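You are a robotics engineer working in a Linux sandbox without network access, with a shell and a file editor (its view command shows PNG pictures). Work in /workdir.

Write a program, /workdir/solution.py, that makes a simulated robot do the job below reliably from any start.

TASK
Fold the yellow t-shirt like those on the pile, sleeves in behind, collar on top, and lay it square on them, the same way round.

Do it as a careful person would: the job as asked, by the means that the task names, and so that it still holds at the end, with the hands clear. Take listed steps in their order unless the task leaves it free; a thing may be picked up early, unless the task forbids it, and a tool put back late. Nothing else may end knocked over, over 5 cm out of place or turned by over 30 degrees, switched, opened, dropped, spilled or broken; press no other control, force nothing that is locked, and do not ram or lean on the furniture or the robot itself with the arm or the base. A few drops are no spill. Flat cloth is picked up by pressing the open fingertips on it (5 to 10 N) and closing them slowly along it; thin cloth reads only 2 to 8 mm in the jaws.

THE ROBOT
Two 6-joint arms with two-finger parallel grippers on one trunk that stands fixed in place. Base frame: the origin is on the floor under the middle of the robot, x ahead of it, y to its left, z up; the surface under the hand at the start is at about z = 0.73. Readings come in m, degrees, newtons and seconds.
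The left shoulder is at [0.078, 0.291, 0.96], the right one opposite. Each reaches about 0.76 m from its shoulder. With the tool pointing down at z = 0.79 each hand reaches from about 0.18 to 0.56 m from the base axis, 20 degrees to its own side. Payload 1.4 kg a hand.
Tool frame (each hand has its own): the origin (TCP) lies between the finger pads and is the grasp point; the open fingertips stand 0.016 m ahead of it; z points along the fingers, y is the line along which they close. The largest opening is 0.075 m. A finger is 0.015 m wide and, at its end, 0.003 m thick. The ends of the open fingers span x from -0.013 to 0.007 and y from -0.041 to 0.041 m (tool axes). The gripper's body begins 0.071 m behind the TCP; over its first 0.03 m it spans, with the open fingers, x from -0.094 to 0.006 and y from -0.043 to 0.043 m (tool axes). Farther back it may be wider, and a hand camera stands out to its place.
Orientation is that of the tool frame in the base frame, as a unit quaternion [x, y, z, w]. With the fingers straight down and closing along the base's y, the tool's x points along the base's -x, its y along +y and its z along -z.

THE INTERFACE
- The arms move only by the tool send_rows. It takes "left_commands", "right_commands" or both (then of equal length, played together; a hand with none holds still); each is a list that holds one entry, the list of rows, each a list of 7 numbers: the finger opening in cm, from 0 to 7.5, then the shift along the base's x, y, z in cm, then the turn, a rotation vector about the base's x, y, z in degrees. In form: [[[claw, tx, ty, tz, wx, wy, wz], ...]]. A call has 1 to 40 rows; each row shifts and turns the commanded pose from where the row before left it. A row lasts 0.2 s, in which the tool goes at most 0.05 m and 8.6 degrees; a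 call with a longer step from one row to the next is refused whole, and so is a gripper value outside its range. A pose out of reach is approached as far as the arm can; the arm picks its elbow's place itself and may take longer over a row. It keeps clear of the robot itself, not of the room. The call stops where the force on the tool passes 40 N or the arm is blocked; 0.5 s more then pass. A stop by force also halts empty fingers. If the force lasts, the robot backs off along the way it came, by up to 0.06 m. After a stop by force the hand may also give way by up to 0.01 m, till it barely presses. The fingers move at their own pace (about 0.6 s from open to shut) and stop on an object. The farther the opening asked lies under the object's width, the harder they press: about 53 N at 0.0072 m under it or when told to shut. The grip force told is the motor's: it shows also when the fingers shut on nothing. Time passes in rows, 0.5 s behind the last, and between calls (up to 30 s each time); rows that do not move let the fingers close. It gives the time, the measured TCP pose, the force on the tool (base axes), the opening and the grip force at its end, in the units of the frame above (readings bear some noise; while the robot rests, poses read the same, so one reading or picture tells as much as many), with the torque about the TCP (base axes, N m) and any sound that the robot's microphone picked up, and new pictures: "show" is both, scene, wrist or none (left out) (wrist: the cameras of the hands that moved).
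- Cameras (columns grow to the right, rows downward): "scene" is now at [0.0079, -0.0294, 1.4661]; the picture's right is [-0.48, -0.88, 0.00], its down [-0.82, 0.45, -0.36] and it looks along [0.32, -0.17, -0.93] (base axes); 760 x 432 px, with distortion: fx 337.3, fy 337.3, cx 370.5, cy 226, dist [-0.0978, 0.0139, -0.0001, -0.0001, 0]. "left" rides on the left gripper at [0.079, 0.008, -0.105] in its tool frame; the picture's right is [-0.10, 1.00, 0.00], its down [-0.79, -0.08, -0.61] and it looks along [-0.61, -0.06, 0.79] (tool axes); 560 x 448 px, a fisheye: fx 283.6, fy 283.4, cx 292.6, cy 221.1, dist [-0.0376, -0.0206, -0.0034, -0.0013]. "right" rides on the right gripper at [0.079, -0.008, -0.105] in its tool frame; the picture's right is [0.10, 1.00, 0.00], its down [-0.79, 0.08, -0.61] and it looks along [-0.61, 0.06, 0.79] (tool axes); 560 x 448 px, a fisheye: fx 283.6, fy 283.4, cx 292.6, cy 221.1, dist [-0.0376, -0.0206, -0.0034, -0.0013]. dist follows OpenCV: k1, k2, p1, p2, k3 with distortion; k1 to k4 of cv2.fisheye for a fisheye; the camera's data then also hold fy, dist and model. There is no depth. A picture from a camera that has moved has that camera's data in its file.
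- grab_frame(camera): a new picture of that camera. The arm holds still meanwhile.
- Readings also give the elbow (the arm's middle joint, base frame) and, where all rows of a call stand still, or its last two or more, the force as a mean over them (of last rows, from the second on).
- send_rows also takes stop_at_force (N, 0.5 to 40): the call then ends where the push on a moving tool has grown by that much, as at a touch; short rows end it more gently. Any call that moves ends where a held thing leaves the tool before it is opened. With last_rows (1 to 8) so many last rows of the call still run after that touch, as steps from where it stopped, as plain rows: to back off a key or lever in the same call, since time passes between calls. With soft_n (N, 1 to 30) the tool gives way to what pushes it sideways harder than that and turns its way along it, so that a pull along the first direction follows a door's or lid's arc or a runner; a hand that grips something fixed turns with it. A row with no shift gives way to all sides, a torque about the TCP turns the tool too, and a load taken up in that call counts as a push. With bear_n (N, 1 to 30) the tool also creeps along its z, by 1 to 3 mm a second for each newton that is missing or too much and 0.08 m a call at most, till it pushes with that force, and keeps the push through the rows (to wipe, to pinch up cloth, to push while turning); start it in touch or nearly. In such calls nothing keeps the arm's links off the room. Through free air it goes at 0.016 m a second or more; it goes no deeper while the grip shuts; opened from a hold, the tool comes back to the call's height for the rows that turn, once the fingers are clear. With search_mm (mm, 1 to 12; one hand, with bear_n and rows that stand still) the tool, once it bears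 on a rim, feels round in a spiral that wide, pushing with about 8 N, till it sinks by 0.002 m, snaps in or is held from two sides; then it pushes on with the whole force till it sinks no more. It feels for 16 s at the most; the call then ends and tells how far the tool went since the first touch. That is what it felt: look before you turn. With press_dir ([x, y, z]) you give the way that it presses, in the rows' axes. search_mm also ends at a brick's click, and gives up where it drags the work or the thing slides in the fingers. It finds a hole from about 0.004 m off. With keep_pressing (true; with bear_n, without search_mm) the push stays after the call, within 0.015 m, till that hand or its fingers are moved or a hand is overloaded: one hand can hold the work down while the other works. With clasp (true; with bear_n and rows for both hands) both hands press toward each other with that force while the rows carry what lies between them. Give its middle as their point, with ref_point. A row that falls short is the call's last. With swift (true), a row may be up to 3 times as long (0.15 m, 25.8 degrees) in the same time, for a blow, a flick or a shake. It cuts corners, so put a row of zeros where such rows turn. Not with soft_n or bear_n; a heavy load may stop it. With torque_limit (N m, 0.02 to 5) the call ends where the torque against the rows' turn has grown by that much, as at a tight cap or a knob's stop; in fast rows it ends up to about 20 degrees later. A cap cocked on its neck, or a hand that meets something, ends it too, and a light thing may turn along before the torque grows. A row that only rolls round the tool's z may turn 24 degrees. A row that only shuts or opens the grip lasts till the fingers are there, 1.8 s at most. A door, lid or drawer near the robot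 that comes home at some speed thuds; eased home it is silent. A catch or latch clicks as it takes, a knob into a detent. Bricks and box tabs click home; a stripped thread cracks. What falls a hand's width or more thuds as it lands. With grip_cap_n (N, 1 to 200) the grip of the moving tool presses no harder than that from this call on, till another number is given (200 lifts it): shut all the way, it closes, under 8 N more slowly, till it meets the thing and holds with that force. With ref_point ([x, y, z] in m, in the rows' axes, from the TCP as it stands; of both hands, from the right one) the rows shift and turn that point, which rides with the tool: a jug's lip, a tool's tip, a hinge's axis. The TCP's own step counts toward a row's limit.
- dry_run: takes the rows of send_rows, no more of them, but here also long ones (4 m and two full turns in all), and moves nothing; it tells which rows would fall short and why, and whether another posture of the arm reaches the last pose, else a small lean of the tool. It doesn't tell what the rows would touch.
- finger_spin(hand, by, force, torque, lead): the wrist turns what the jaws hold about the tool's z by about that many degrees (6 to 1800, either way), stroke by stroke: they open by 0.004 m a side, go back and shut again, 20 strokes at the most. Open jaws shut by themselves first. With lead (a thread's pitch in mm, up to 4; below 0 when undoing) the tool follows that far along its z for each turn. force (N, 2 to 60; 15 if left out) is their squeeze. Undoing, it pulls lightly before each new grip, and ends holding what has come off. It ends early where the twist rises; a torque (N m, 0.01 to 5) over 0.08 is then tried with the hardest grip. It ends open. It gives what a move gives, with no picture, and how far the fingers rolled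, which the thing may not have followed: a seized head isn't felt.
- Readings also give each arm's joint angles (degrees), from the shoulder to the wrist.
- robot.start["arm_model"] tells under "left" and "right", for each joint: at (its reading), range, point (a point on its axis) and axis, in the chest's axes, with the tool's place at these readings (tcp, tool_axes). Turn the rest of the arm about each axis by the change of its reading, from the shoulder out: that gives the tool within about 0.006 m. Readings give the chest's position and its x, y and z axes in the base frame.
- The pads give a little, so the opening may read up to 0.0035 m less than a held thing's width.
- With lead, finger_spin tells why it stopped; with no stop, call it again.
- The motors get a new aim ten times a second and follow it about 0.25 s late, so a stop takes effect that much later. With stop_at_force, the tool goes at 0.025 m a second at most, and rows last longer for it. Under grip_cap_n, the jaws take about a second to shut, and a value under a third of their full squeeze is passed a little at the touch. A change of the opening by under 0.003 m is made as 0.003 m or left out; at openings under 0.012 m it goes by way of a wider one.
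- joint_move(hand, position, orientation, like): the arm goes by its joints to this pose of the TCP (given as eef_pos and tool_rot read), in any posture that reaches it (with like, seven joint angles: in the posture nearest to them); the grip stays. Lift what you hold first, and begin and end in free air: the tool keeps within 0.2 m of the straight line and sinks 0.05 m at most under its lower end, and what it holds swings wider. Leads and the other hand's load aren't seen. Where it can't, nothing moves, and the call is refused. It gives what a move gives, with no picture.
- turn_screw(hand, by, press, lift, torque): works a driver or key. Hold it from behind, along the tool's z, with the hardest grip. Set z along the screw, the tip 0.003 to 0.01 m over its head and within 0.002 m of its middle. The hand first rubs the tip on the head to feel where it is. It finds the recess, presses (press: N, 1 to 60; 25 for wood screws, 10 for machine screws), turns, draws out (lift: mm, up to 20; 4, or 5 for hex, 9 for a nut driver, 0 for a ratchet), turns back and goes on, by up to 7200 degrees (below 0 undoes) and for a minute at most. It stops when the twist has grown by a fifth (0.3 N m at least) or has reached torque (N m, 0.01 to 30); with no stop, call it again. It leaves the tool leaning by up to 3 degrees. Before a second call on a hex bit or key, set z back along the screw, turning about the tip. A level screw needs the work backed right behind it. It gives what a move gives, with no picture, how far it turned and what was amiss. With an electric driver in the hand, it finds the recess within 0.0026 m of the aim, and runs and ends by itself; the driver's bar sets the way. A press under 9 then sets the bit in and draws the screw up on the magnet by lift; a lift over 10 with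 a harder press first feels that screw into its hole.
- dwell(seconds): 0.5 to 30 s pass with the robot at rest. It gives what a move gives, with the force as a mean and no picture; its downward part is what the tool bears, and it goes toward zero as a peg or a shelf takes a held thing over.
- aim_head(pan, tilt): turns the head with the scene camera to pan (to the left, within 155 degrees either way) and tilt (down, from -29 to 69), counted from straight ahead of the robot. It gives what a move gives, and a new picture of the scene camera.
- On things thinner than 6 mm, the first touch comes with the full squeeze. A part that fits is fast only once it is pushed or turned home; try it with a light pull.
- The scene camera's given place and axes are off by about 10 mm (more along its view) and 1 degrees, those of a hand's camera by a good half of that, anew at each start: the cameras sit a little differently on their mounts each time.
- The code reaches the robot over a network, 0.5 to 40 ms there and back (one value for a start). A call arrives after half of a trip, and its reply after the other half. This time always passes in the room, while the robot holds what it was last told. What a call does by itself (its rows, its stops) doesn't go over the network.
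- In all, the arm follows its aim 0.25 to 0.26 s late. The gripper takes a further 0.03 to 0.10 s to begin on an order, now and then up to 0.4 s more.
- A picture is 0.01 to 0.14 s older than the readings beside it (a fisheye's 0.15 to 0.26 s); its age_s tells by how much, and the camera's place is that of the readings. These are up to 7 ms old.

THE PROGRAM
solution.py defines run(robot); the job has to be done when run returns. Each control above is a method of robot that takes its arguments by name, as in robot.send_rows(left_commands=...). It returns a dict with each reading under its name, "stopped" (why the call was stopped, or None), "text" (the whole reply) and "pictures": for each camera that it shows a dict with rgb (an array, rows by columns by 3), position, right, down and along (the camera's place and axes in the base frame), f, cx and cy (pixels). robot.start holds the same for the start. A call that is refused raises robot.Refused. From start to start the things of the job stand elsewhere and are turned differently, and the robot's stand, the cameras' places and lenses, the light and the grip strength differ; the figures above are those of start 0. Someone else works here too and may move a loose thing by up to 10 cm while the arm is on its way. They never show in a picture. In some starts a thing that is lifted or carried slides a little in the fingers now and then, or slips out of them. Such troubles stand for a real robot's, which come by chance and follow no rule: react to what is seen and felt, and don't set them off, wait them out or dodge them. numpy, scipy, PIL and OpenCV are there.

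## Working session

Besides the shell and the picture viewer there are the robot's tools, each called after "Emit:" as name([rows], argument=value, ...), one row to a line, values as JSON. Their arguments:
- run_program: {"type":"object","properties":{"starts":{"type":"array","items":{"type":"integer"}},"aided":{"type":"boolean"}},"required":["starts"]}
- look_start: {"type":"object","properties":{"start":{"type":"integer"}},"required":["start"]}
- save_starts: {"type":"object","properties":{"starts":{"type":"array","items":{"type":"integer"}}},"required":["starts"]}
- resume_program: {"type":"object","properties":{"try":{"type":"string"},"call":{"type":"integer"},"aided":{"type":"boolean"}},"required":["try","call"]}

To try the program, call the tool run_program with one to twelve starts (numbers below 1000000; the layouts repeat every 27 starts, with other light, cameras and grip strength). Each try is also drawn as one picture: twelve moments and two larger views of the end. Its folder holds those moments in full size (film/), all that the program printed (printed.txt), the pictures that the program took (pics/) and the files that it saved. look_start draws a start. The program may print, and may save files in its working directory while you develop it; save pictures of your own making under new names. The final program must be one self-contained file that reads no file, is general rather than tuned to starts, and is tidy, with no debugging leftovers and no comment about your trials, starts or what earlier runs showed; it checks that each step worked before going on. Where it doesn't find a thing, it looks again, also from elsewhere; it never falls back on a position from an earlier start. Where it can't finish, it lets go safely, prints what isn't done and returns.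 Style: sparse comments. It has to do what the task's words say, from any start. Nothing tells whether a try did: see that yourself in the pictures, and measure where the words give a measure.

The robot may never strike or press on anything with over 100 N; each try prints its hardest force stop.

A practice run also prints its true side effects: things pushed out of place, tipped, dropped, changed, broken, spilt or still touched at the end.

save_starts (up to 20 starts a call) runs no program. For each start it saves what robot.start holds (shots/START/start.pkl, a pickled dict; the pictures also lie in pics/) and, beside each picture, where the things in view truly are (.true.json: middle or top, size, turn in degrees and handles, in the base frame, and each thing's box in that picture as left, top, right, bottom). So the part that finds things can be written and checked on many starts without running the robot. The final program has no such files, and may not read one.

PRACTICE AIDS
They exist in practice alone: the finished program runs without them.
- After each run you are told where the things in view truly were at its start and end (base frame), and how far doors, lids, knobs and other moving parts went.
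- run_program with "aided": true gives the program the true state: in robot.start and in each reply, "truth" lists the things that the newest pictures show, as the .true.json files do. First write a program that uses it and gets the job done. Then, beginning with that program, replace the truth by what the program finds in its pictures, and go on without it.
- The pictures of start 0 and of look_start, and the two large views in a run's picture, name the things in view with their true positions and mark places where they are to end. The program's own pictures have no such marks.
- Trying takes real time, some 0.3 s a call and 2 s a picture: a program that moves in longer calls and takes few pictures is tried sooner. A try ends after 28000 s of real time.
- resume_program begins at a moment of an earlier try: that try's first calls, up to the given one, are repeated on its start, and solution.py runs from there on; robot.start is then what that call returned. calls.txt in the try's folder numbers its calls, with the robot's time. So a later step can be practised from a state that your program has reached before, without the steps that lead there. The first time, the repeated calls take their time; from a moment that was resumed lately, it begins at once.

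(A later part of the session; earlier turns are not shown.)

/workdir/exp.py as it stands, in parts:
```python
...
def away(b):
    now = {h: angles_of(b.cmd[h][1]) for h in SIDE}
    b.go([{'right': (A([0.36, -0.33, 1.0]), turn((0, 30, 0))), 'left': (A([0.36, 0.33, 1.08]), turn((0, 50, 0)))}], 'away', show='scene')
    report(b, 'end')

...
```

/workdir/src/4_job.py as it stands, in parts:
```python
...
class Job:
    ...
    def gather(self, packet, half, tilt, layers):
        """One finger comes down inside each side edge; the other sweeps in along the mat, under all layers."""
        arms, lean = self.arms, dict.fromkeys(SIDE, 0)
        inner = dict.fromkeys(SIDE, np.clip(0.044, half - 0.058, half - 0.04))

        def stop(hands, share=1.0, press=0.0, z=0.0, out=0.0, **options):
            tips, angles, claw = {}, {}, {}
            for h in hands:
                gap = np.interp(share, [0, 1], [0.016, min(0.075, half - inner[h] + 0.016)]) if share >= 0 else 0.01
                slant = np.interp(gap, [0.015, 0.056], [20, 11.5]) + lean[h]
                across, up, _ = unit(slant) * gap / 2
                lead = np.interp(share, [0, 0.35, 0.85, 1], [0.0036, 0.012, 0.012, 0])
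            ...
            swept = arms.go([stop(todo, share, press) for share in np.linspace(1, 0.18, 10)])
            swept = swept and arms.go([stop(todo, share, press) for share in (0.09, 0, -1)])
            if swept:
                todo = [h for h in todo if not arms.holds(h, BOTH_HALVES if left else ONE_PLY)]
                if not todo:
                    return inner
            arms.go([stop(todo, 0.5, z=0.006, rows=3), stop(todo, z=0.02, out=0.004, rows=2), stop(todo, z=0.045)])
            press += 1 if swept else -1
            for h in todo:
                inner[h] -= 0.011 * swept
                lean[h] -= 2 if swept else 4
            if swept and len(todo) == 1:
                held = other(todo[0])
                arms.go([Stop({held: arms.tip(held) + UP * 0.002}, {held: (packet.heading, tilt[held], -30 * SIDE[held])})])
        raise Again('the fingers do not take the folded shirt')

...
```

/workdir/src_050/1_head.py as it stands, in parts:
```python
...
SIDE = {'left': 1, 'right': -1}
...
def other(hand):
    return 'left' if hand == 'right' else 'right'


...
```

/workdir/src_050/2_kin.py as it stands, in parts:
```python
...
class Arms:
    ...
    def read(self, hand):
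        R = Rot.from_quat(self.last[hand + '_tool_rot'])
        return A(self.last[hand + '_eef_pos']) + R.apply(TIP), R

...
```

View /workdir/v/b.png

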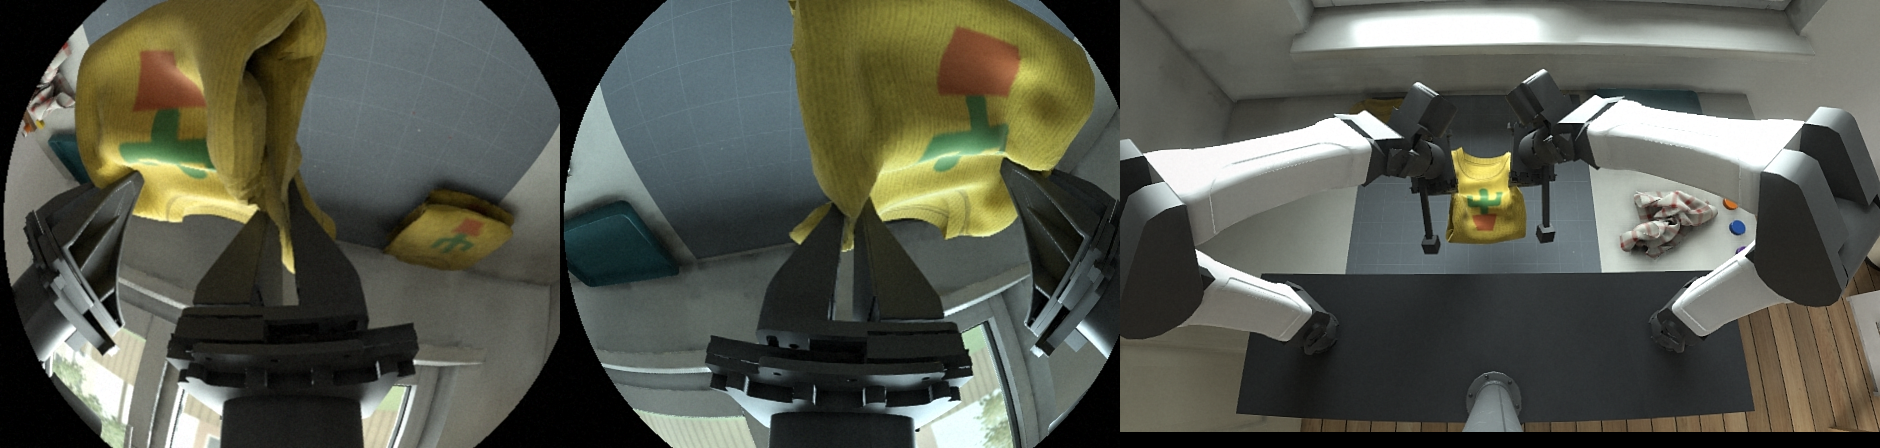

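```bash
cd /workdir && cat > gt2.py <<'E'
import sys,glob,re,numpy as np
out=[]
for d in sorted(glob.glob('runs/0[34]*_start*')):
    try: L=open(d+'/log.txt').read()
    except: continue
    if '#packet' not in L: continue
    L=L[L.index('#packet'):].split('\n')
    G=[(i,l) for i,l in enumerate(L) if (l.startswith('gather') or l.startswith('lift') or l.startswith('pinch')or l.startswith('take_packet'))]
    shut=[' '.join(a+':'+b for a,b in re.findall(r'\| (\w) .*? g (\S+)',l)) for i,l in G if any(float(x)<14 for x in re.findall(r' g ([\d.]+)/',l))]
    if not shut: continue
    def th(s): return min(float(x)+0.8*(float(f)>25) for x,f in re.findall(r':([\d.]+)/(\d+)',s))
    m=min(th(s) for s in shut)
    tr=[l for l in L if '#truth corners' in l]
    own=re.search(r'own (\S+) neck (\S+)',tr[-1]).groups() if tr else ''
    out.append((m,'%.1f %-13s %s | %s'%(m,d[5:],' || '.join(shut),own)))
for o in sorted(out)[:26]: print(o[1])
print(len(out))
E
python3 gt2.py; grep -n "BOTH_HALVES" src_0*/*.py | cut -c1-190 | head -30
```

```text
0.8 032_start17   l:2.9/51 r:6.2/8 || r:5.5/6 || l:1.8/51 || r:3.7/51 || l:0.0/36 || r:3.7/51 || l:2.6/51 r:6.2/11 || r:5.7/9 || l:2.4/51 || r:5.7/8 || l:0.9/51 || r:5.7/8 || l:2.9/51 r:6.8/10 || r:6.6/8 || l:7.3/13 || l:7.3/12 r:6.4/7 | ('[[0.058,0.063],[0.072,-0.092],[0.013,-0.104],[0.026,-0.004]]', '[0.063,-0.132]')
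3.1 031_start9    l:3.8/54 r:7.6/10 || l:3.4/40 || l:2.3/54 || l:2.3/54 r:7.2/7 | ('[[-0.084,-0.106],[0.009,-0.031],[-0.006,-0.014],[-0.04,0.054]]', '[0.033,-0.018]')
3.2 030_start10   l:2.4/53 r:7.3/18 || l:4.6/7 || l:3.2/54 r:7.0/15 | ('[[0.025,0.08],[0.061,0.002],[0.083,0.04],[0.065,0.023]]', '[0.109,0.026]')
3.3 030_start4    l:7.1/10 r:2.5/57 || l:6.8/12 r:7.1/18 || l:7.1/13 r:7.4/18 || l:6.5/9 r:7.1/16 | ('[[0.051,0.041],[0.036,-0.064],[0.066,0.011],[0.05,0.013]]', '[0.095,-0.012]')
3.7 030_start19   l:2.9/56 r:8.0/15 || l:2.9/56 || l:2.9/56 || l:2.9/56 r:7.3/12 | ('[[0.028,0.073],[0.088,-0.075],[0.078,0.011],[0.064,-0.018]]', '[0.099,-0.001]')
4.0 033_start0    l:3.2/54 r:7.5/50 || r:7.3/49 || l:8.1/16 || l:7.3/12 r:7.2/48 | ('[[0.007,0.09],[0.047,-0.041],[0.042,0.031],[0.027,0.021]]', '[0.083,0.004]')
4.2 031_start22   l:5.5/11 r:8.1/18 || l:3.6/55 || l:5.5/8 || l:3.4/55 r:7.7/16 | ('[[-0.102,-0.099],[0.027,-0.037],[0.027,-0.003],[-0.011,0.031]]', '[0.068,-0.015]')
4.7 032_start0    l:6.6/7 r:7.3/13 || l:3.9/53 r:7.2/12 | ('[[0.046,0.063],[0.036,-0.005],[0.064,0.045],[0.036,0.008]]', '[0.065,0.01]')
4.7 033_start2    l:8.1/15 r:3.9/51 || l:7.7/12 || r:6.7/8 || l:7.5/12 r:6.3/5 | ('[[0.046,0.058],[0.045,-0.064],[0.003,-0.035],[0.003,0.001]]', '[0.075,0.013]')
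4.7 034_start2    l:7.3/13 r:6.0/8 || l:7.2/12 r:3.9/50 | ('[[0.054,0.056],[0.061,-0.047],[0.025,0.012],[0.04,-0.017]]', '[0.088,0.033]')
4.9 030_start20   l:4.1/54 r:7.1/15 || l:7.1/15 || l:7.1/14 r:6.8/14 | ('[[0.048,0.052],[0.037,-0.047],[0.063,0.034],[0.032,-0.007]]', '[0.091,0.011]')
4.9 032_start9    l:7.6/11 r:5.3/6 || l:7.2/10 || r:4.6/54 || l:7.2/10 || r:5.3/9 || l:7.2/9 r:4.9/8 | ('[[0.061,0.03],[-0.107,-0.071],[-0.021,-0.011],[0.019,0.01]]', '[0.055,-0.0]')
5.1 030_start18   l:7.0/8 r:7.5/17 || l:4.3/59 r:7.2/16 | ('[[0.073,0.053],[0.045,-0.075],[0.065,0.023],[0.041,-0.014]]', '[0.099,-0.008]')
5.2 031_start25   l:5.7/56 r:4.4/56 || r:7.1/10 || l:5.7/56 r:6.7/7 | ('[[0.043,0.048],[0.053,-0.015],[0.022,0.017],[0.027,-0.017]]', '[0.088,-0.002]')
5.4 032_start19   l:4.6/34 r:6.8/29 || r:6.6/29 || l:6.3/17 || l:6.1/16 r:6.6/29 | ('[[0.042,0.053],[0.048,-0.035],[0.028,0.028],[0.055,0.039]]', '[0.085,0.005]')
5.4 034_start10   l:4.6/54 r:7.7/19 || r:7.7/19 || l:8.8/23 || l:8.4/22 r:7.3/17 | ('[[0.053,0.057],[0.036,-0.022],[0.053,0.018],[0.059,0.033]]', '[0.104,-0.009]')
5.5 036_start4    l:7.7/54 r:4.7/54 || l:7.4/52 r:4.7/57 | ('[[0.341,0.034],[0.363,0.02],[0.344,-0.047],[0.361,0.006]]', '[0.388,-0.015]')
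5.6 030_start5    l:7.2/17 r:5.6/9 || l:6.8/15 r:5.6/8 | ('[[0.063,0.096],[0.06,-0.058],[0.068,0.02],[0.054,-0.008]]', '[0.099,-0.016]')
5.6 033_start19   l:4.9/56 r:6.1/32 || l:4.8/56 r:5.4/56 | ('[[0.049,0.034],[0.031,-0.044],[0.056,0.003],[0.067,-0.001]]', '[0.095,0.004]')
5.6 042_start108  l:8.4/14 r:7.5/6 || l:8.1/13 r:4.8/53 | ('[[0.033,0.035],[-0.105,-0.022],[-0.011,-0.01],[0.019,0.011]]', '[0.085,-0.005]')
5.8 031_start8    l:6.3/57 r:7.5/7 || l:6.2/57 r:5.0/57 | ('[[0.057,0.055],[0.048,-0.036],[0.023,0.027],[0.023,-0.016]]', '[0.084,0.017]')
5.8 034_start8    l:5.1/57 r:5.5/57 || l:5.0/57 r:5.4/57 | ('[[0.053,0.039],[0.033,-0.078],[0.046,-0.005],[0.045,-0.013]]', '[0.099,0.012]')
5.9 031_start17   l:6.4/10 r:8.1/17 || l:5.9/7 r:7.7/15 | ('[[-0.005,-0.131],[0.061,-0.03],[0.07,-0.024],[0.016,0.046]]', '[0.074,0.05]')
6.0 031_start0    l:6.3/10 r:7.6/9 || l:6.0/9 r:7.5/8 | ('[[0.011,0.051],[0.03,-0.005],[0.051,0.048],[0.03,-0.004]]', '[0.057,0.003]')
6.0 044_start116  l:7.4/8 r:6.5/12 || l:7.0/6 r:6.0/9 | ('[[0.059,0.023],[0.053,-0.029],[0.033,0.032],[0.042,-0.04]]', '[0.092,-0.01]')
6.0 049_start340  l:5.2/56 r:5.8/56 || r:5.8/56 || l:7.8/15 || l:7.2/12 r:5.8/56 | ('[[0.076,0.034],[0.059,-0.036],[0.031,-0.001],[0.038,0.016]]', '[0.088,0.014]')
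146
src_046/1_head.py:14:ONE_PLY, TWO_PLIES, ALL_PLIES, BOTH_HALVES = 0.002, 0.0029, 0.0055, 0.0063
src_046/4_job.py:402:                todo = [h for h in todo if not arms.holds(h, BOTH_HALVES if left else ONE_PLY)]
src_047/1_head.py:14:ONE_PLY, TWO_PLIES, ALL_PLIES, BOTH_HALVES = 0.002, 0.0029, 0.0055, 0.0063
src_047/4_job.py:405:                todo = [h for h in todo if not arms.holds(h, BOTH_HALVES if left else ONE_PLY)]
src_048/1_head.py:14:ONE_PLY, TWO_PLIES, ALL_PLIES, BOTH_HALVES = 0.002, 0.0029, 0.0055, 0.0063
src_048/4_job.py:405:                todo = [h for h in todo if not arms.holds(h, BOTH_HALVES if left else ONE_PLY)]
src_049/1_head.py:14:ONE_PLY, TWO_PLIES, ALL_PLIES, BOTH_HALVES = 0.002, 0.0029, 0.0055, 0.0063
src_049/4_job.py:405:                todo = [h for h in todo if not arms.holds(h, BOTH_HALVES if left else ONE_PLY)]
src_050/1_head.py:14:ONE_PLY, TWO_PLIES, ALL_PLIES, BOTH_HALVES = 0.002, 0.0029, 0.0055, 0.0063
src_050/4_job.py:405:                todo = [h for h in todo if not arms.holds(h, BOTH_HALVES if left else ONE_PLY)]
```

```bash
cd /workdir && cat pe.py | head -40; cat > pq.py <<'E'
import sys,glob,re,numpy as np
R=[]
for d in sorted(glob.glob('runs/04[679]_start*')):
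    L=open(d+'/log.txt').read()
    try:
        m=re.search(r'#strip (\S+) (\S+) (\S+)',L); o=eval(m[1]); hd=float(m[2]); S=np.array(eval(m[3]))*1000
        p=re.search(r'#peep (\S+) (\S+)',L); st=np.array(eval(p[1]))*1000
        h=re.search(r'#half (\S+) (\S+) (\S+)',L); fs=re.search(r'#side (\S+)',L)[1]
    except Exception as e: continue
    mid=S.mean(1); w=S[:,0]-S[:,1]
    print('%-13s first %2s y%4d hd%4d mid %s w %s steps %s ahead %s behind %s'%(d[5:],fs,o[1]*1000,hd,' '.join('%3d'%x for x in mid),' '.join('%3d'%x for x in w),st.round(),h[1],h[3]))
    R.append((st[0]-st[1],mid[0]-mid[3],mid[0]-mid[4],S[0,0]-S[3,0],S[3,1]-S[0,1],o[1]*1000,hd,int(fs),st[0],st[1]))
R=np.array(R); np.set_printoptions(precision=2,suppress=True,linewidth=200); print(np.corrcoef(R.T)[[0,8,9]]); print(R.std(0),R.mean(0))
E
python3 pq.py
```

```text
import sys,glob,json,re,numpy as np,solution as S
from pk import cam
R=[]
for run in sys.argv[1].split(','):
  for d in sorted(glob.glob(f'runs/{run}_start*'),key=lambda d:int(d.split('start')[1])%27):
    L=open(d+'/log.txt').read(); m=re.findall(r'#pile (\[\S+) (\S+) ',L); Q=sorted(glob.glob(d+'/p*look_stack_scene.json'))
    if not m or not Q: continue
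    F=S.Frame(eval(m[-1][0]),float(m[-1][1]))
    q=cam([p for p in sorted(glob.glob(d+'/p*look_*_scene.json')) if p<sorted(glob.glob(d+'/p*gather_left.json'))[-1]][-1]); V=S.View(q,0.039)
    mk=min(V.prints(),key=F.distance); P=sorted([t for t in q['truth'] if t['name'].startswith('folded')],key=lambda q:-q['centre'][2]); G=S.Frame(P[0]['centre'],P[0]['yaw']+90)
    T=json.load(open(Q[-1]))['truth']; t=[t for t in T if t['name']=='yellow t-shirt'][0]; P2=sorted([t for t in T if t['name'].startswith('folded')],key=lambda q:-q['centre'][2]); G2=S.Frame(P2[0]['centre'],P2[0]['yaw']+90)
    cv=G2.local(np.array(t['centre']))[1]*1000
    i=L.rindex('bring_pile',0,L.rindex('bring_pile')); loc=re.findall(r'locate (\w) change \S+ d (\S+) rot (\S+) k (\S+)',L[i:])[:4]
    s=[l for l in L.split('\n') if l.startswith('stack ')][0]; e=re.findall(r' e(\[\S+)',s); e=np.array([eval(x) for x in e])[:,:2]@F.n[:2]
    d1=np.array([eval(x[1]) for x in loc])[:,:2]@F.n[:2]
    row=[cv,*F.local(mk.origin)*1000,mk.heading-F.heading,F.heading-G.heading,*(G.local(F.origin)*1000),*e,*d1,G2.local(G.origin)[1]*1000,F.heading]
    R.append(row); print('%-13s L%2d'%(d[5:],int(d.split('start')[1])%27),'c %3.0f | print in est %3.0f %3.0f %3.0f | est-true head %3.0f pos %3.0f %3.0f | e %3.0f %3.0f | drift pile %3.0f %3.0f mat %3.0f %3.0f | pile slid %3.0f head %3.0f'%tuple(row),[x[2] for x in loc[:2]])
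R=np.array(R); print(np.corrcoef(R.T)[0].round(2))
046_start108  first  1 y  -2 hd  -1 mid  -3   0   2  -1   0 w 156 152 152 162 170 steps [0. 0.] ahead 0.150 behind 0.129
046_start112  first  1 y -20 hd   2 mid   0  -1   0   0   2 w 159 158 159 166 172 steps [0. 1.] ahead 0.150 behind 0.130
046_start113  first  1 y  -7 hd   0 mid  -5   1   0   0   0 w 166 158 162 166 168 steps [8. 0.] ahead 0.150 behind 0.130
046_start119  first  1 y -15 hd   1 mid  -3   0  -1  -1   0 w 156 151 152 156 163 steps [0. 0.] ahead 0.150 behind 0.130
046_start124  first  1 y  -8 hd   3 mid   0   1  -1   0   1 w 157 152 159 159 166 steps [0. 0.] ahead 0.150 behind 0.130
046_start125  first -1 y  11 hd  -2 mid   2   1   0   0   1 w 156 156 162 166 174 steps [0. 0.] ahead 0.150 behind 0.130
046_start126  first  1 y   9 hd   0 mid  -3   1   0   0   0 w 146 144 158 168 180 steps [5. 0.] ahead 0.150 behind 0.130
046_start128  first  1 y  -7 hd  -1 mid  -3   0   0   0  -2 w 154 146 150 154 164 steps [2. 1.] ahead 0.145 behind 0.130
046_start129  first  1 y -17 hd   0 mid  -5   0   0  -1   0 w 158 160 166 172 183 steps [0. 0.] ahead 0.150 behind 0.130
046_start130  first  1 y -22 hd   0 mid  -4  -1  -1  -1  -1 w 152 154 162 170 182 steps [0. 0.] ahead 0.150 behind 0.130
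046_start131  first  1 y  -5 hd  -1 mid  -2   1   0  -2  -1 w 153 146 150 152 158 steps [1. 0.] ahead 0.145 behind 0.130
047_start108  first  1 y   0 hd  -3 mid   0   0   0   0   2 w 146 142 152 159 165 steps [0. 5.] ahead 0.144 behind 0.130
047_start118  first  1 y   3 hd  -4 mid   0   1   0   0   0 w 131 134 146 156 167 steps [0. 0.] ahead 0.150 behind 0.127
047_start217  first  1 y  -8 hd  -1 mid  -2   0   0   0   0 w 154 150 156 159 165 steps [0. 2.] ahead 0.150 behind 0.130
047_start218  first -1 y  -6 hd   8 mid   0   0  -1   0   2 w 152 151 152 151 152 steps [6. 0.] ahead 0.150 behind 0.130
047_start222  first -1 y   2 hd   1 mid   3   0   0   0   0 w 145 138 145 154 162 steps [0. 0.] ahead 0.150 behind 0.130
047_start224  first -1 y  -1 hd  -1 mid   1  -1  -1   0  -1 w 158 156 160 162 166 steps [0. 0.] ahead 0.147 behind 0.130
047_start225  first  1 y -50 hd   2 mid   1  -1   0  -1   0 w 154 156 156 161 169 steps [0. 0.] ahead 0.150 behind 0.130
047_start228  first -1 y   7 hd  -1 mid  -1   0   0  -1   2 w 149 152 158 160 166 steps [1. 2.] ahead 0.150 behind 0.130
047_start231  first -1 y   1 hd   3 mid   0   1  -1   1   0 w 149 150 157 160 167 steps [6. 0.] ahead 0.150 behind 0.130
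047_start233  first -1 y   0 hd  -3 mid   5   2   0   0   1 w 156 152 148 149 149 steps [10.  4.] ahead 0.150 behind 0.130
047_start240  first -1 y  13 hd   0 mid   2   0  -1   0   1 w 160 156 160 160 160 steps [0. 0.] ahead 0.150 behind 0.130
047_start242  first  1 y   8 hd   0 mid   0   0  -1   1   1 w 153 146 150 156 170 steps [0. 0.] ahead 0.149 behind 0.130
049_start324  first  1 y  -2 hd  -2 mid  -2   1  -1  -1   2 w 154 150 158 162 162 steps [0. 0.] ahead 0.147 behind 0.130
049_start326  first -1 y   7 hd   5 mid   0   0  -1   0   0 w 139 140 149 151 151 steps [1. 1.] ahead 0.150 behind 0.130
049_start327  first  1 y -15 hd   2 mid  -2   0   1   0   1 w 167 162 160 160 155 steps [1. 1.] ahead 0.142 behind 0.130
049_start329  first  1 y -10 hd  -1 mid  -4   0  -1   0   0 w 154 154 158 161 160 steps [4. 0.] ahead 0.150 behind 0.130
049_start332  first -1 y   0 hd  -1 mid  -1   1   0  -1   5 w 154 146 149 148 152 steps [0. 0.] ahead 0.150 behind 0.130
049_start333  first  1 y -37 hd   0 mid  -5  -1   1   0  -2 w 150 152 156 160 162 steps [ 0. 12.] ahead 0.150 behind 0.130
049_start334  first  1 y   9 hd  -5 mid  -1   0   0   0   1 w 155 155 157 157 161 steps [9. 0.] ahead 0.139 behind 0.130
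049_start340  first  1 y -12 hd   2 mid  -3   0   1   0   0 w 154 150 154 152 157 steps [2. 0.] ahead 0.150 behind 0.130
049_start341  first -1 y   3 hd  -6 mid   1   0   0   0   0 w 157 160 164 160 172 steps [0. 0.] ahead 0.150 behind 0.130
049_start342  first  1 y  -3 hd   0 mid  -3  -1   1   0  -1 w 158 150 148 142 140 steps [0. 6.] ahead 0.150 behind 0.130
049_start345  first  1 y -11 hd   0 mid  -1   1   1   1   0 w 170 160 160 154 150 steps [ 1. 23.] ahead 0.141 behind 0.130
049_start349  first -1 y  13 hd   3 mid   0   1   0   0   0 w 159 150 149 145 150 steps [19.  1.] ahead 0.145 behind 0.130
[[ 1.    0.16  0.08  0.03 -0.11  0.36  0.07 -0.29  0.7  -0.75]
 [ 0.7   0.04  0.13  0.3   0.28  0.3   0.12 -0.25  1.   -0.07]
 [-0.75 -0.19  0.01  0.24  0.41 -0.22  0.01  0.17 -0.07  1.  ]]
[ 6.12  2.23  2.32  5.28  5.1  13.23  2.96  0.95  4.02  4.35] [ 0.49 -0.81 -1.56 -2.8  -1.17 -4.91 -0.07  0.31  2.17  1.69]
```

```bash
cd /workdir && python3 - <<'E'
p='src/1_head.py'; t=open(p).read(); assert '0.0055, 0.0063' in t; open(p,'w').write(t.replace('0.0055, 0.0063','0.0055, 0.0057'))
p='src/4_job.py'; t=open(p).read()
a="inner = dict.fromkeys(SIDE, np.clip(0.044, half - 0.058, half - 0.04))"
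assert a in t; t=t.replace(a,"inner = dict.fromkeys(SIDE, max(np.clip(0.044, half - 0.058, half - 0.04), 0.037))")
a='''            for h in todo:
                inner[h] -= 0.011 * swept
                lean[h] -= 2 if swept else 4
            if swept and len(todo) == 1:
                held = other(todo[0])
'''
b='''            if not swept:
                lean.update({h: lean[h] - 4 for h in todo})
            elif len(todo) == 1:
                # One hand has room to reach farther in once the other leans away.
                held = other(todo[0])
                inner[todo[0]] -= 0.011
                lean[todo[0]] -= 2
'''
assert a in t; t=t.replace(a,b); open(p,'w').write(t)
E
python3 b.py && timeout 300 python3 fake.py 14 2>&1 | tail -5; rm -f log.txt; python3 build.py final && diff final_050.py solution.py; grep -nE "DEBUG|note\(|truth|open\(|pickle" solution.py; python3 -c "import solution" && cp solution.py final_052.py && cp -r src src_052
```

```text
  #packet [0.34,0.013,0.73] -1.091 [[0.094,-0.09],[0.091,-0.093],[0.095,-0.095],[0.098,-0.098],[0.096,-0.098]] 0.214
  #peep [0.002,0.001] 0.000
  #aside 0.000 -0.003
  #pile print 0.000 0.000
  #top [-0.037,-0.019] 5.660
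14c14
< ONE_PLY, TWO_PLIES, ALL_PLIES, BOTH_HALVES = 0.002, 0.0029, 0.0055, 0.0063
---
> ONE_PLY, TWO_PLIES, ALL_PLIES, BOTH_HALVES = 0.002, 0.0029, 0.0055, 0.0057
896c896
<         inner = dict.fromkeys(SIDE, np.clip(0.044, half - 0.058, half - 0.04))
---
>         inner = dict.fromkeys(SIDE, max(np.clip(0.044, half - 0.058, half - 0.04), 0.037))
927,930c927,930
<             for h in todo:
<                 inner[h] -= 0.011 * swept
<                 lean[h] -= 2 if swept else 4
<             if swept and len(todo) == 1:
---
>             if not swept:
>                 lean.update({h: lean[h] - 4 for h in todo})
>             elif len(todo) == 1:
>                 # One hand has room to reach farther in once the other leans away.
931a932,933
>                 inner[todo[0]] -= 0.011
>                 lean[todo[0]] -= 2
```

Emit:
run_program(starts=[351,352,353,354,355,356,357,358,359,360,361,362])

```text
start 351: the program ran to its end; ended at 162 s after 56 calls; force stops 1, the hardest at 40 N; side effects: none; picture: runs/052_start351/film.png
truly, at the start (base frame, m): yellow t-shirt middle [0.416, -0.025, 0.732], its own corners (two of the hem, then the upper outer ends) [[0.218, 0.134, 0.732], [0.204, -0.167, 0.732], [0.507, -0.26, 0.733], [0.527, 0.2, 0.733]], the middle of its top edge [0.596, -0.033, 0.732], 100% lying open; folded yellow t-shirt middle [0.483, 0.358, 0.76], turned -74.0 degrees; folded yellow t-shirt middle [0.475, 0.364, 0.74], turned -77.0 degrees; checked towel middle [0.256, -0.441, 0.752], its own corners [[0.225, -0.335, 0.731], [0.184, -0.404, 0.731], [0.321, -0.559, 0.731], [0.336, -0.385, 0.737]], 22% lying open
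truly, at the end (base frame, m): yellow t-shirt middle [0.478, 0.343, 0.784], its own corners (two of the hem, then the upper outer ends) [[0.521, 0.398, 0.778], [0.543, 0.327, 0.779], [0.528, 0.367, 0.774], [0.479, 0.369, 0.795]], the middle of its top edge [0.567, 0.357, 0.772], 29% lying open; checked towel middle [0.256, -0.441, 0.752], its own corners [[0.225, -0.335, 0.731], [0.184, -0.404, 0.731], [0.321, -0.559, 0.731], [0.336, -0.385, 0.737]], 22% lying open; folded yellow t-shirt middle [0.495, 0.344, 0.76], turned -77.0 degrees; folded yellow t-shirt middle [0.492, 0.335, 0.74], turned -81.0 degrees; teal tray middle [0.522, -0.46, 0.742], turned -90.0 degrees; second window handle middle [0.679, -0.244, 1.327], turned to 0.0 degrees (shut 0.0, open 90.0)
truly, parts that move: second window handle turns from 0 (shut) to 90 (open) degrees: 0 at the start, 0 to 0 on the way, 0 at the end

start 352: the program ran to its end; ended at 130 s after 46 calls; force stops 0; side effects: none; picture: runs/052_start352/film.png
truly, at the start (base frame, m): yellow t-shirt middle [0.476, -0.083, 0.732], its own corners (two of the hem, then the upper outer ends) [[0.302, 0.102, 0.732], [0.247, -0.194, 0.732], [0.533, -0.328, 0.733], [0.617, 0.125, 0.733]], the middle of its top edge [0.653, -0.116, 0.732], 100% lying open; checked towel middle [0.356, -0.492, 0.752], its own corners [[0.325, -0.385, 0.731], [0.284, -0.454, 0.731], [0.421, -0.609, 0.731], [0.436, -0.435, 0.737]], 22% lying open; folded yellow t-shirt middle [0.499, 0.364, 0.76], turned -117.0 degrees; folded yellow t-shirt middle [0.491, 0.371, 0.74], turned -119.0 degrees
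truly, at the end (base frame, m): yellow t-shirt middle [0.488, 0.363, 0.783], its own corners (two of the hem, then the upper outer ends) [[0.576, 0.371, 0.775], [0.545, 0.307, 0.779], [0.525, 0.357, 0.775], [0.534, 0.392, 0.792]], the middle of its top edge [0.577, 0.315, 0.772], 29% lying open; folded yellow t-shirt middle [0.498, 0.361, 0.76], turned -117.0 degrees; folded yellow t-shirt middle [0.49, 0.369, 0.74], turned -120.0 degrees; checked towel middle [0.356, -0.492, 0.752], its own corners [[0.325, -0.385, 0.731], [0.284, -0.454, 0.731], [0.421, -0.609, 0.731], [0.436, -0.435, 0.737]], 22% lying open

start 353: the program ran to its end; ended at 151 s after 52 calls; force stops 0; side effects: none; picture: runs/052_start353/film.png
truly, at the start (base frame, m): yellow t-shirt middle [0.426, 0.018, 0.732], its own corners (two of the hem, then the upper outer ends) [[0.195, 0.125, 0.732], [0.255, -0.17, 0.732], [0.57, -0.188, 0.733], [0.479, 0.263, 0.733]], the middle of its top edge [0.602, 0.053, 0.732], 100% lying open; folded yellow t-shirt middle [0.348, 0.448, 0.76], turned -83.0 degrees; checked towel middle [0.306, -0.391, 0.752], its own corners [[0.275, -0.285, 0.731], [0.234, -0.354, 0.731], [0.371, -0.509, 0.731], [0.386, -0.335, 0.737]], 22% lying open; folded yellow t-shirt middle [0.342, 0.455, 0.74], turned -86.0 degrees
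truly, at the end (base frame, m): yellow t-shirt middle [0.345, 0.426, 0.785], its own corners (two of the hem, then the upper outer ends) [[0.412, 0.48, 0.775], [0.406, 0.428, 0.779], [0.379, 0.479, 0.78], [0.387, 0.398, 0.783]], the middle of its top edge [0.448, 0.441, 0.772], 26% lying open; checked towel middle [0.306, -0.391, 0.752], its own corners [[0.275, -0.285, 0.731], [0.234, -0.354, 0.731], [0.371, -0.509, 0.731], [0.386, -0.335, 0.737]], 22% lying open; folded yellow t-shirt middle [0.353, 0.429, 0.76], turned -81.0 degrees; folded yellow t-shirt middle [0.346, 0.434, 0.74], turned -84.0 degrees; teal tray middle [0.572, -0.41, 0.742], turned -90.0 degrees
truly, parts that move: door lever turns from 0 (shut) to 40 (open) degrees: -0 at the start, -0 to -0 on the way, -0 at the end

start 354: the program ran to its end; ended at 121 s after 46 calls; force stops 0; side effects: none; picture: runs/052_start354/film.png
truly, at the start (base frame, m): yellow t-shirt middle [0.403, -0.061, 0.732], its own corners (two of the hem, then the upper outer ends) [[0.194, 0.084, 0.732], [0.202, -0.217, 0.732], [0.51, -0.288, 0.733], [0.497, 0.172, 0.733]], the middle of its top edge [0.583, -0.056, 0.732], 100% lying open; folded yellow t-shirt middle [0.376, 0.347, 0.76], turned -85.0 degrees; folded yellow t-shirt middle [0.37, 0.352, 0.74], turned -88.0 degrees; checked towel middle [0.256, -0.441, 0.752], its own corners [[0.225, -0.335, 0.731], [0.184, -0.404, 0.731], [0.321, -0.559, 0.731], [0.336, -0.385, 0.737]], 22% lying open; teal tray middle [0.522, -0.46, 0.742], turned -90.0 degrees
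truly, at the end (base frame, m): yellow t-shirt middle [0.367, 0.344, 0.784], its own corners (two of the hem, then the upper outer ends) [[0.433, 0.409, 0.777], [0.443, 0.315, 0.775], [0.415, 0.378, 0.781], [0.405, 0.347, 0.785]], the middle of its top edge [0.469, 0.348, 0.772], 29% lying open; folded yellow t-shirt middle [0.376, 0.346, 0.76], turned -85.0 degrees; folded yellow t-shirt middle [0.37, 0.352, 0.74], turned -88.0 degrees; checked towel middle [0.256, -0.441, 0.752], its own corners [[0.225, -0.335, 0.731], [0.184, -0.404, 0.731], [0.321, -0.559, 0.731], [0.336, -0.385, 0.737]], 22% lying open; teal tray middle [0.522, -0.46, 0.742], turned -90.0 degrees

start 355: the program ran to its end; ended at 121 s after 47 calls; force stops 0; side effects: none; picture: runs/052_start355/film.png
truly, at the start (base frame, m): yellow t-shirt middle [0.401, -0.084, 0.732], its own corners (two of the hem, then the upper outer ends) [[0.202, 0.074, 0.732], [0.19, -0.227, 0.732], [0.493, -0.318, 0.733], [0.51, 0.142, 0.733]], the middle of its top edge [0.581, -0.091, 0.732], 100% lying open; folded yellow t-shirt middle [0.351, 0.29, 0.76], turned -82.0 degrees; folded yellow t-shirt middle [0.344, 0.297, 0.74], turned -85.0 degrees; checked towel middle [0.256, -0.541, 0.752], its own corners [[0.225, -0.435, 0.731], [0.184, -0.504, 0.731], [0.321, -0.659, 0.731], [0.336, -0.485, 0.737]], 22% lying open; teal tray middle [0.522, -0.56, 0.742], turned -90.0 degrees
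truly, at the end (base frame, m): yellow t-shirt middle [0.338, 0.284, 0.785], its own corners (two of the hem, then the upper outer ends) [[0.392, 0.351, 0.773], [0.405, 0.247, 0.777], [0.388, 0.315, 0.78], [0.385, 0.322, 0.789]], the middle of its top edge [0.441, 0.295, 0.772], 29% lying open; folded yellow t-shirt middle [0.351, 0.29, 0.76], turned -82.0 degrees; folded yellow t-shirt middle [0.344, 0.297, 0.74], turned -85.0 degrees; checked towel middle [0.256, -0.541, 0.752], its own corners [[0.225, -0.435, 0.731], [0.184, -0.504, 0.731], [0.321, -0.659, 0.731], [0.336, -0.485, 0.737]], 22% lying open
truly, parts that move: second window handle turns from 0 (shut) to 90 (open) degrees: 0 at the start, 0 to 0 on the way, 0 at the end; door lever turns from 0 (shut) to 40 (open) degrees: -0 at the start, -0 to -0 on the way, -0 at the end

start 356: the program ran to its end; ended at 118 s after 46 calls; force stops 0; side effects: none; picture: runs/052_start356/film.png
truly, at the start (base frame, m): yellow t-shirt middle [0.382, -0.122, 0.732], its own corners (two of the hem, then the upper outer ends) [[0.17, 0.019, 0.732], [0.184, -0.282, 0.732], [0.493, -0.347, 0.733], [0.472, 0.113, 0.733]], the middle of its top edge [0.562, -0.114, 0.732], 100% lying open; folded yellow t-shirt middle [0.356, 0.284, 0.76], turned -103.0 degrees; folded yellow t-shirt middle [0.349, 0.289, 0.74], turned -106.0 degrees; checked towel middle [0.306, -0.541, 0.752], its own corners [[0.275, -0.435, 0.731], [0.234, -0.504, 0.731], [0.371, -0.659, 0.731], [0.386, -0.485, 0.737]], 22% lying open
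truly, at the end (base frame, m): yellow t-shirt middle [0.345, 0.287, 0.785], its own corners (two of the hem, then the upper outer ends) [[0.424, 0.32, 0.779], [0.393, 0.254, 0.78], [0.411, 0.273, 0.772], [0.387, 0.339, 0.797]], the middle of its top edge [0.447, 0.281, 0.772], 29% lying open; folded yellow t-shirt middle [0.356, 0.284, 0.76], turned -103.0 degrees; folded yellow t-shirt middle [0.349, 0.289, 0.74], turned -106.0 degrees; checked towel middle [0.306, -0.541, 0.752], its own corners [[0.275, -0.435, 0.731], [0.234, -0.504, 0.731], [0.371, -0.659, 0.731], [0.386, -0.485, 0.737]], 22% lying open; second window handle middle [0.728, -0.344, 1.327], turned to 0.0 degrees (shut 0.0, open 90.0)
truly, parts that move: second window handle turns from 0 (shut) to 90 (open) degrees: 0 at the start, 0 to 0 on the way, 0 at the end; door lever turns from 0 (shut) to 40 (open) degrees: -0 at the start, -0 to -0 on the way, -0 at the end

start 357: the program ran to its end; ended at 155 s after 52 calls; force stops 0; side effects: none; picture: runs/052_start357/film.png
truly, at the start (base frame, m): yellow t-shirt middle [0.382, 0.021, 0.732], its own corners (two of the hem, then the upper outer ends) [[0.18, 0.176, 0.732], [0.173, -0.125, 0.733], [0.477, -0.212, 0.733], [0.488, 0.249, 0.733]], the middle of its top edge [0.562, 0.017, 0.732], 100% lying open; folded yellow t-shirt middle [0.408, 0.45, 0.76], turned -84.0 degrees; folded yellow t-shirt middle [0.402, 0.456, 0.74], turned -87.0 degrees; checked towel middle [0.256, -0.391, 0.752], its own corners [[0.225, -0.285, 0.731], [0.184, -0.354, 0.731], [0.321, -0.509, 0.731], [0.336, -0.335, 0.737]], 22% lying open
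truly, at the end (base frame, m): yellow t-shirt middle [0.413, 0.436, 0.786], its own corners (two of the hem, then the upper outer ends) [[0.48, 0.483, 0.774], [0.486, 0.389, 0.775], [0.463, 0.474, 0.781], [0.46, 0.405, 0.782]], the middle of its top edge [0.513, 0.431, 0.772], 26% lying open; folded yellow t-shirt middle [0.415, 0.434, 0.76], turned -90.0 degrees; checked towel middle [0.256, -0.391, 0.752], its own corners [[0.225, -0.285, 0.731], [0.184, -0.354, 0.731], [0.321, -0.509, 0.731], [0.336, -0.335, 0.737]], 22% lying open; folded yellow t-shirt middle [0.41, 0.435, 0.74], turned -92.0 degrees; teal tray middle [0.522, -0.41, 0.742], turned -90.0 degrees
truly, parts that move: second window handle turns from 0 (shut) to 90 (open) degrees: 0 at the start, 0 to 0 on the way, 0 at the end

start 358: the program ran to its end; ended at 129 s after 46 calls; force stops 0; side effects: none; picture: runs/052_start358/film.png
truly, at the start (base frame, m): yellow t-shirt middle [0.492, -0.072, 0.732], its own corners (two of the hem, then the upper outer ends) [[0.271, 0.054, 0.732], [0.306, -0.245, 0.732], [0.619, -0.289, 0.733], [0.565, 0.169, 0.733]], the middle of its top edge [0.671, -0.051, 0.732], 100% lying open; checked towel middle [0.356, -0.492, 0.752], its own corners [[0.325, -0.385, 0.731], [0.284, -0.454, 0.731], [0.421, -0.609, 0.731], [0.436, -0.435, 0.737]], 22% lying open; folded yellow t-shirt middle [0.512, 0.317, 0.76], turned -104.0 degrees; folded yellow t-shirt middle [0.505, 0.323, 0.74], turned -107.0 degrees
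truly, at the end (base frame, m): yellow t-shirt middle [0.502, 0.321, 0.783], its own corners (two of the hem, then the upper outer ends) [[0.58, 0.379, 0.772], [0.537, 0.257, 0.78], [0.569, 0.336, 0.781], [0.555, 0.276, 0.772]], the middle of its top edge [0.604, 0.296, 0.772], 30% lying open; checked towel middle [0.356, -0.492, 0.752], its own corners [[0.325, -0.385, 0.731], [0.284, -0.454, 0.731], [0.421, -0.609, 0.731], [0.436, -0.435, 0.737]], 22% lying open; folded yellow t-shirt middle [0.512, 0.316, 0.76], turned -105.0 degrees; folded yellow t-shirt middle [0.505, 0.322, 0.74], turned -107.0 degrees
truly, parts that move: door lever turns from 0 (shut) to 40 (open) degrees: -0 at the start, -0 to -0 on the way, -0 at the end

start 359: the program ran to its end; ended at 140 s after 50 calls; force stops 0; side effects: none; picture: runs/052_start359/film.png
truly, at the start (base frame, m): yellow t-shirt middle [0.425, 0.026, 0.732], its own corners (two of the hem, then the upper outer ends) [[0.216, 0.171, 0.732], [0.224, -0.13, 0.732], [0.532, -0.201, 0.733], [0.519, 0.259, 0.733]], the middle of its top edge [0.605, 0.031, 0.732], 100% lying open; folded yellow t-shirt middle [0.388, 0.383, 0.76], turned -67.0 degrees; folded yellow t-shirt middle [0.38, 0.389, 0.74], turned -70.0 degrees; checked towel middle [0.256, -0.441, 0.752], its own corners [[0.225, -0.335, 0.731], [0.184, -0.404, 0.731], [0.321, -0.559, 0.731], [0.336, -0.385, 0.737]], 22% lying open
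truly, at the end (base frame, m): yellow t-shirt middle [0.394, 0.34, 0.784], its own corners (two of the hem, then the upper outer ends) [[0.462, 0.395, 0.775], [0.468, 0.304, 0.779], [0.434, 0.344, 0.782], [0.422, 0.341, 0.775]], the middle of its top edge [0.488, 0.375, 0.772], 29% lying open; folded yellow t-shirt middle [0.399, 0.352, 0.76], turned -77.0 degrees; folded yellow t-shirt middle [0.392, 0.358, 0.74], turned -80.0 degrees; checked towel middle [0.256, -0.441, 0.752], its own corners [[0.225, -0.335, 0.731], [0.184, -0.404, 0.731], [0.321, -0.559, 0.731], [0.336, -0.385, 0.737]], 22% lying open; teal tray middle [0.522, -0.46, 0.742], turned -90.0 degrees
truly, parts that move: second window handle turns from 0 (shut) to 90 (open) degrees: 0 at the start, 0 to 0 on the way, 0 at the end

start 360: the program ran to its end; ended at 134 s after 50 calls; force stops 1, the hardest at 40 N; side effects: none; picture: runs/052_start360/film.png
truly, at the start (base frame, m): yellow t-shirt middle [0.455, -0.098, 0.732], its own corners (two of the hem, then the upper outer ends) [[0.229, 0.019, 0.732], [0.275, -0.279, 0.732], [0.59, -0.31, 0.733], [0.519, 0.145, 0.733]], the middle of its top edge [0.633, -0.071, 0.732], 100% lying open; folded yellow t-shirt middle [0.529, 0.25, 0.76], turned -74.0 degrees; folded yellow t-shirt middle [0.521, 0.256, 0.74], turned -77.0 degrees; checked towel middle [0.306, -0.541, 0.752], its own corners [[0.275, -0.435, 0.731], [0.234, -0.504, 0.731], [0.371, -0.659, 0.731], [0.386, -0.485, 0.737]], 22% lying open
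truly, at the end (base frame, m): yellow t-shirt middle [0.52, 0.241, 0.785], its own corners (two of the hem, then the upper outer ends) [[0.603, 0.291, 0.772], [0.597, 0.219, 0.777], [0.539, 0.249, 0.783], [0.547, 0.273, 0.795]], the middle of its top edge [0.614, 0.272, 0.772], 27% lying open; folded yellow t-shirt middle [0.529, 0.25, 0.76], turned -74.0 degrees; folded yellow t-shirt middle [0.521, 0.256, 0.74], turned -77.0 degrees; checked towel middle [0.306, -0.541, 0.752], its own corners [[0.275, -0.435, 0.731], [0.234, -0.504, 0.731], [0.371, -0.659, 0.731], [0.386, -0.485, 0.737]], 22% lying open
truly, parts that move: second window handle turns from 0 (shut) to 90 (open) degrees: 0 at the start, 0 to 0 on the way, 0 at the end; door lever turns from 0 (shut) to 40 (open) degrees: -0 at the start, -0 to -0 on the way, -0 at the end

start 361: the program ran to its end; ended at 136 s after 49 calls; force stops 0; side effects: none; picture: runs/052_start361/film.png
truly, at the start (base frame, m): yellow t-shirt middle [0.411, -0.02, 0.732], its own corners (two of the hem, then the upper outer ends) [[0.209, 0.135, 0.732], [0.202, -0.166, 0.732], [0.506, -0.253, 0.733], [0.517, 0.208, 0.733]], the middle of its top edge [0.591, -0.024, 0.732], 100% lying open; folded yellow t-shirt middle [0.394, 0.407, 0.76], turned -96.0 degrees; folded yellow t-shirt middle [0.388, 0.412, 0.74], turned -99.0 degrees; checked towel middle [0.256, -0.441, 0.752], its own corners [[0.225, -0.335, 0.731], [0.184, -0.404, 0.731], [0.321, -0.559, 0.731], [0.336, -0.385, 0.737]], 22% lying open; teal tray middle [0.522, -0.46, 0.742], turned -90.0 degrees
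truly, at the end (base frame, m): yellow t-shirt middle [0.377, 0.371, 0.784], its own corners (two of the hem, then the upper outer ends) [[0.432, 0.417, 0.782], [0.424, 0.319, 0.776], [0.434, 0.375, 0.772], [0.418, 0.372, 0.785]], the middle of its top edge [0.476, 0.322, 0.772], 31% lying open; folded yellow t-shirt middle [0.386, 0.375, 0.76], turned -106.0 degrees; folded yellow t-shirt middle [0.378, 0.38, 0.74], turned -109.0 degrees; checked towel middle [0.256, -0.441, 0.752], its own corners [[0.225, -0.335, 0.731], [0.184, -0.404, 0.731], [0.321, -0.559, 0.731], [0.336, -0.385, 0.737]], 22% lying open; second window handle middle [0.679, -0.244, 1.327], turned to 0.0 degrees (shut 0.0, open 90.0); teal tray middle [0.522, -0.46, 0.742], turned -90.0 degrees
truly, parts that move: second window handle turns from 0 (shut) to 90 (open) degrees: 0 at the start, 0 to 0 on the way, 0 at the end

start 362: the program ran to its end; ended at 120 s after 46 calls; force stops 0; side effects: none; picture: runs/052_start362/film.png
truly, at the start (base frame, m): yellow t-shirt middle [0.382, -0.053, 0.732], its own corners (two of the hem, then the upper outer ends) [[0.171, 0.089, 0.732], [0.183, -0.212, 0.732], [0.492, -0.279, 0.733], [0.473, 0.181, 0.733]], the middle of its top edge [0.562, -0.045, 0.732], 100% lying open; folded yellow t-shirt middle [0.422, 0.313, 0.76], turned -75.0 degrees; folded yellow t-shirt middle [0.415, 0.32, 0.74], turned -77.0 degrees; checked towel middle [0.306, -0.491, 0.752], its own corners [[0.275, -0.385, 0.731], [0.234, -0.454, 0.731], [0.371, -0.609, 0.731], [0.386, -0.435, 0.737]], 22% lying open
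truly, at the end (base frame, m): yellow t-shirt middle [0.415, 0.311, 0.784], its own corners (two of the hem, then the upper outer ends) [[0.469, 0.367, 0.773], [0.486, 0.313, 0.778], [0.455, 0.359, 0.786], [0.485, 0.298, 0.782]], the middle of its top edge [0.515, 0.328, 0.772], 28% lying open; folded yellow t-shirt middle [0.422, 0.313, 0.76], turned -75.0 degrees; folded yellow t-shirt middle [0.415, 0.32, 0.74], turned -77.0 degrees; checked towel middle [0.306, -0.491, 0.752], its own corners [[0.275, -0.385, 0.731], [0.234, -0.454, 0.731], [0.371, -0.609, 0.731], [0.386, -0.435, 0.737]], 22% lying open
```

```bash
cd /workdir && cat > T052.txt <<'E'
351 0.478 0.343 0.567 0.357 0.495 0.344 -77 0.492 0.335 -81 0.483 0.358 -74
352 0.488 0.363 0.577 0.315 0.498 0.361 -117 0.49 0.369 -120 0.499 0.364 -117
353 0.345 0.426 0.448 0.441 0.353 0.429 -81 0.346 0.434 -84 0.348 0.448 -83
354 0.367 0.344 0.469 0.348 0.376 0.346 -85 0.37 0.352 -88 0.376 0.347 -85
355 0.338 0.284 0.441 0.295 0.351 0.29 -82 0.344 0.297 -85 0.351 0.29 -82
356 0.345 0.287 0.447 0.281 0.356 0.284 -103 0.349 0.289 -106 0.356 0.284 -103
357 0.413 0.436 0.513 0.431 0.415 0.434 -90 0.41 0.435 -92 0.408 0.45 -84
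358 0.502 0.321 0.604 0.296 0.512 0.316 -105 0.505 0.322 -107 0.512 0.317 -104
359 0.394 0.34 0.488 0.375 0.399 0.352 -77 0.392 0.358 -80 0.388 0.383 -67
360 0.52 0.241 0.614 0.272 0.529 0.25 -74 0.521 0.256 -77 0.529 0.25 -74
361 0.377 0.371 0.476 0.322 0.386 0.375 -106 0.378 0.38 -109 0.394 0.407 -96
362 0.415 0.311 0.515 0.328 0.422 0.313 -75 0.415 0.32 -77 0.422 0.313 -75
E
python3 fin.py 052; for s in $(seq 351 362); do echo "$s: $(cat runs/052_start$s/printed.txt | head -5)"; done
```

```text
351 centre  -17    3  neck   73   -4  axis   -4 deg | vs lower  -13   10 | pile moved  18 mm  -3 deg
352 centre  -10   -3  neck   91   -5  axis   -1 deg | vs lower    1   -6 | pile moved   3 mm   0 deg
353 centre   -8   -2  neck   96   -3  axis   -1 deg | vs lower   -2   -8 | pile moved  20 mm   2 deg
354 centre   -9   -1  neck   93   -6  axis   -3 deg | vs lower   -3   -8 | pile moved   1 mm   0 deg
355 centre  -14   -4  neck   90   -8  axis   -2 deg | vs lower   -7  -12 | pile moved   0 mm   0 deg
356 centre  -11    0  neck   89   18  axis   10 deg | vs lower   -3   -3 | pile moved   0 mm   0 deg
357 centre   -2    2  neck   98   -3  axis   -3 deg | vs lower    3    1 | pile moved  17 mm  -6 deg
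358 centre  -11    2  neck   94    4  axis    1 deg | vs lower   -3   -2 | pile moved   1 mm  -1 deg
359 centre   -8  -11  neck   92    2  axis    7 deg | vs lower   -1  -18 | pile moved  33 mm -10 deg
360 centre  -11   -6  neck   88   -2  axis    2 deg | vs lower   -4  -14 | pile moved   0 mm   0 deg
361 centre   -8   -6  neck  101  -26  axis  -10 deg | vs lower    2   -9 | pile moved  33 mm -10 deg
362 centre   -7   -0  neck   94  -10  axis   -5 deg | vs lower   -2   -9 | pile moved   0 mm   0 deg
351: 
352: 
353: 
354: 
355: 
356: 
357: 
358: 
359: 
360: 
361: 
362: 
```

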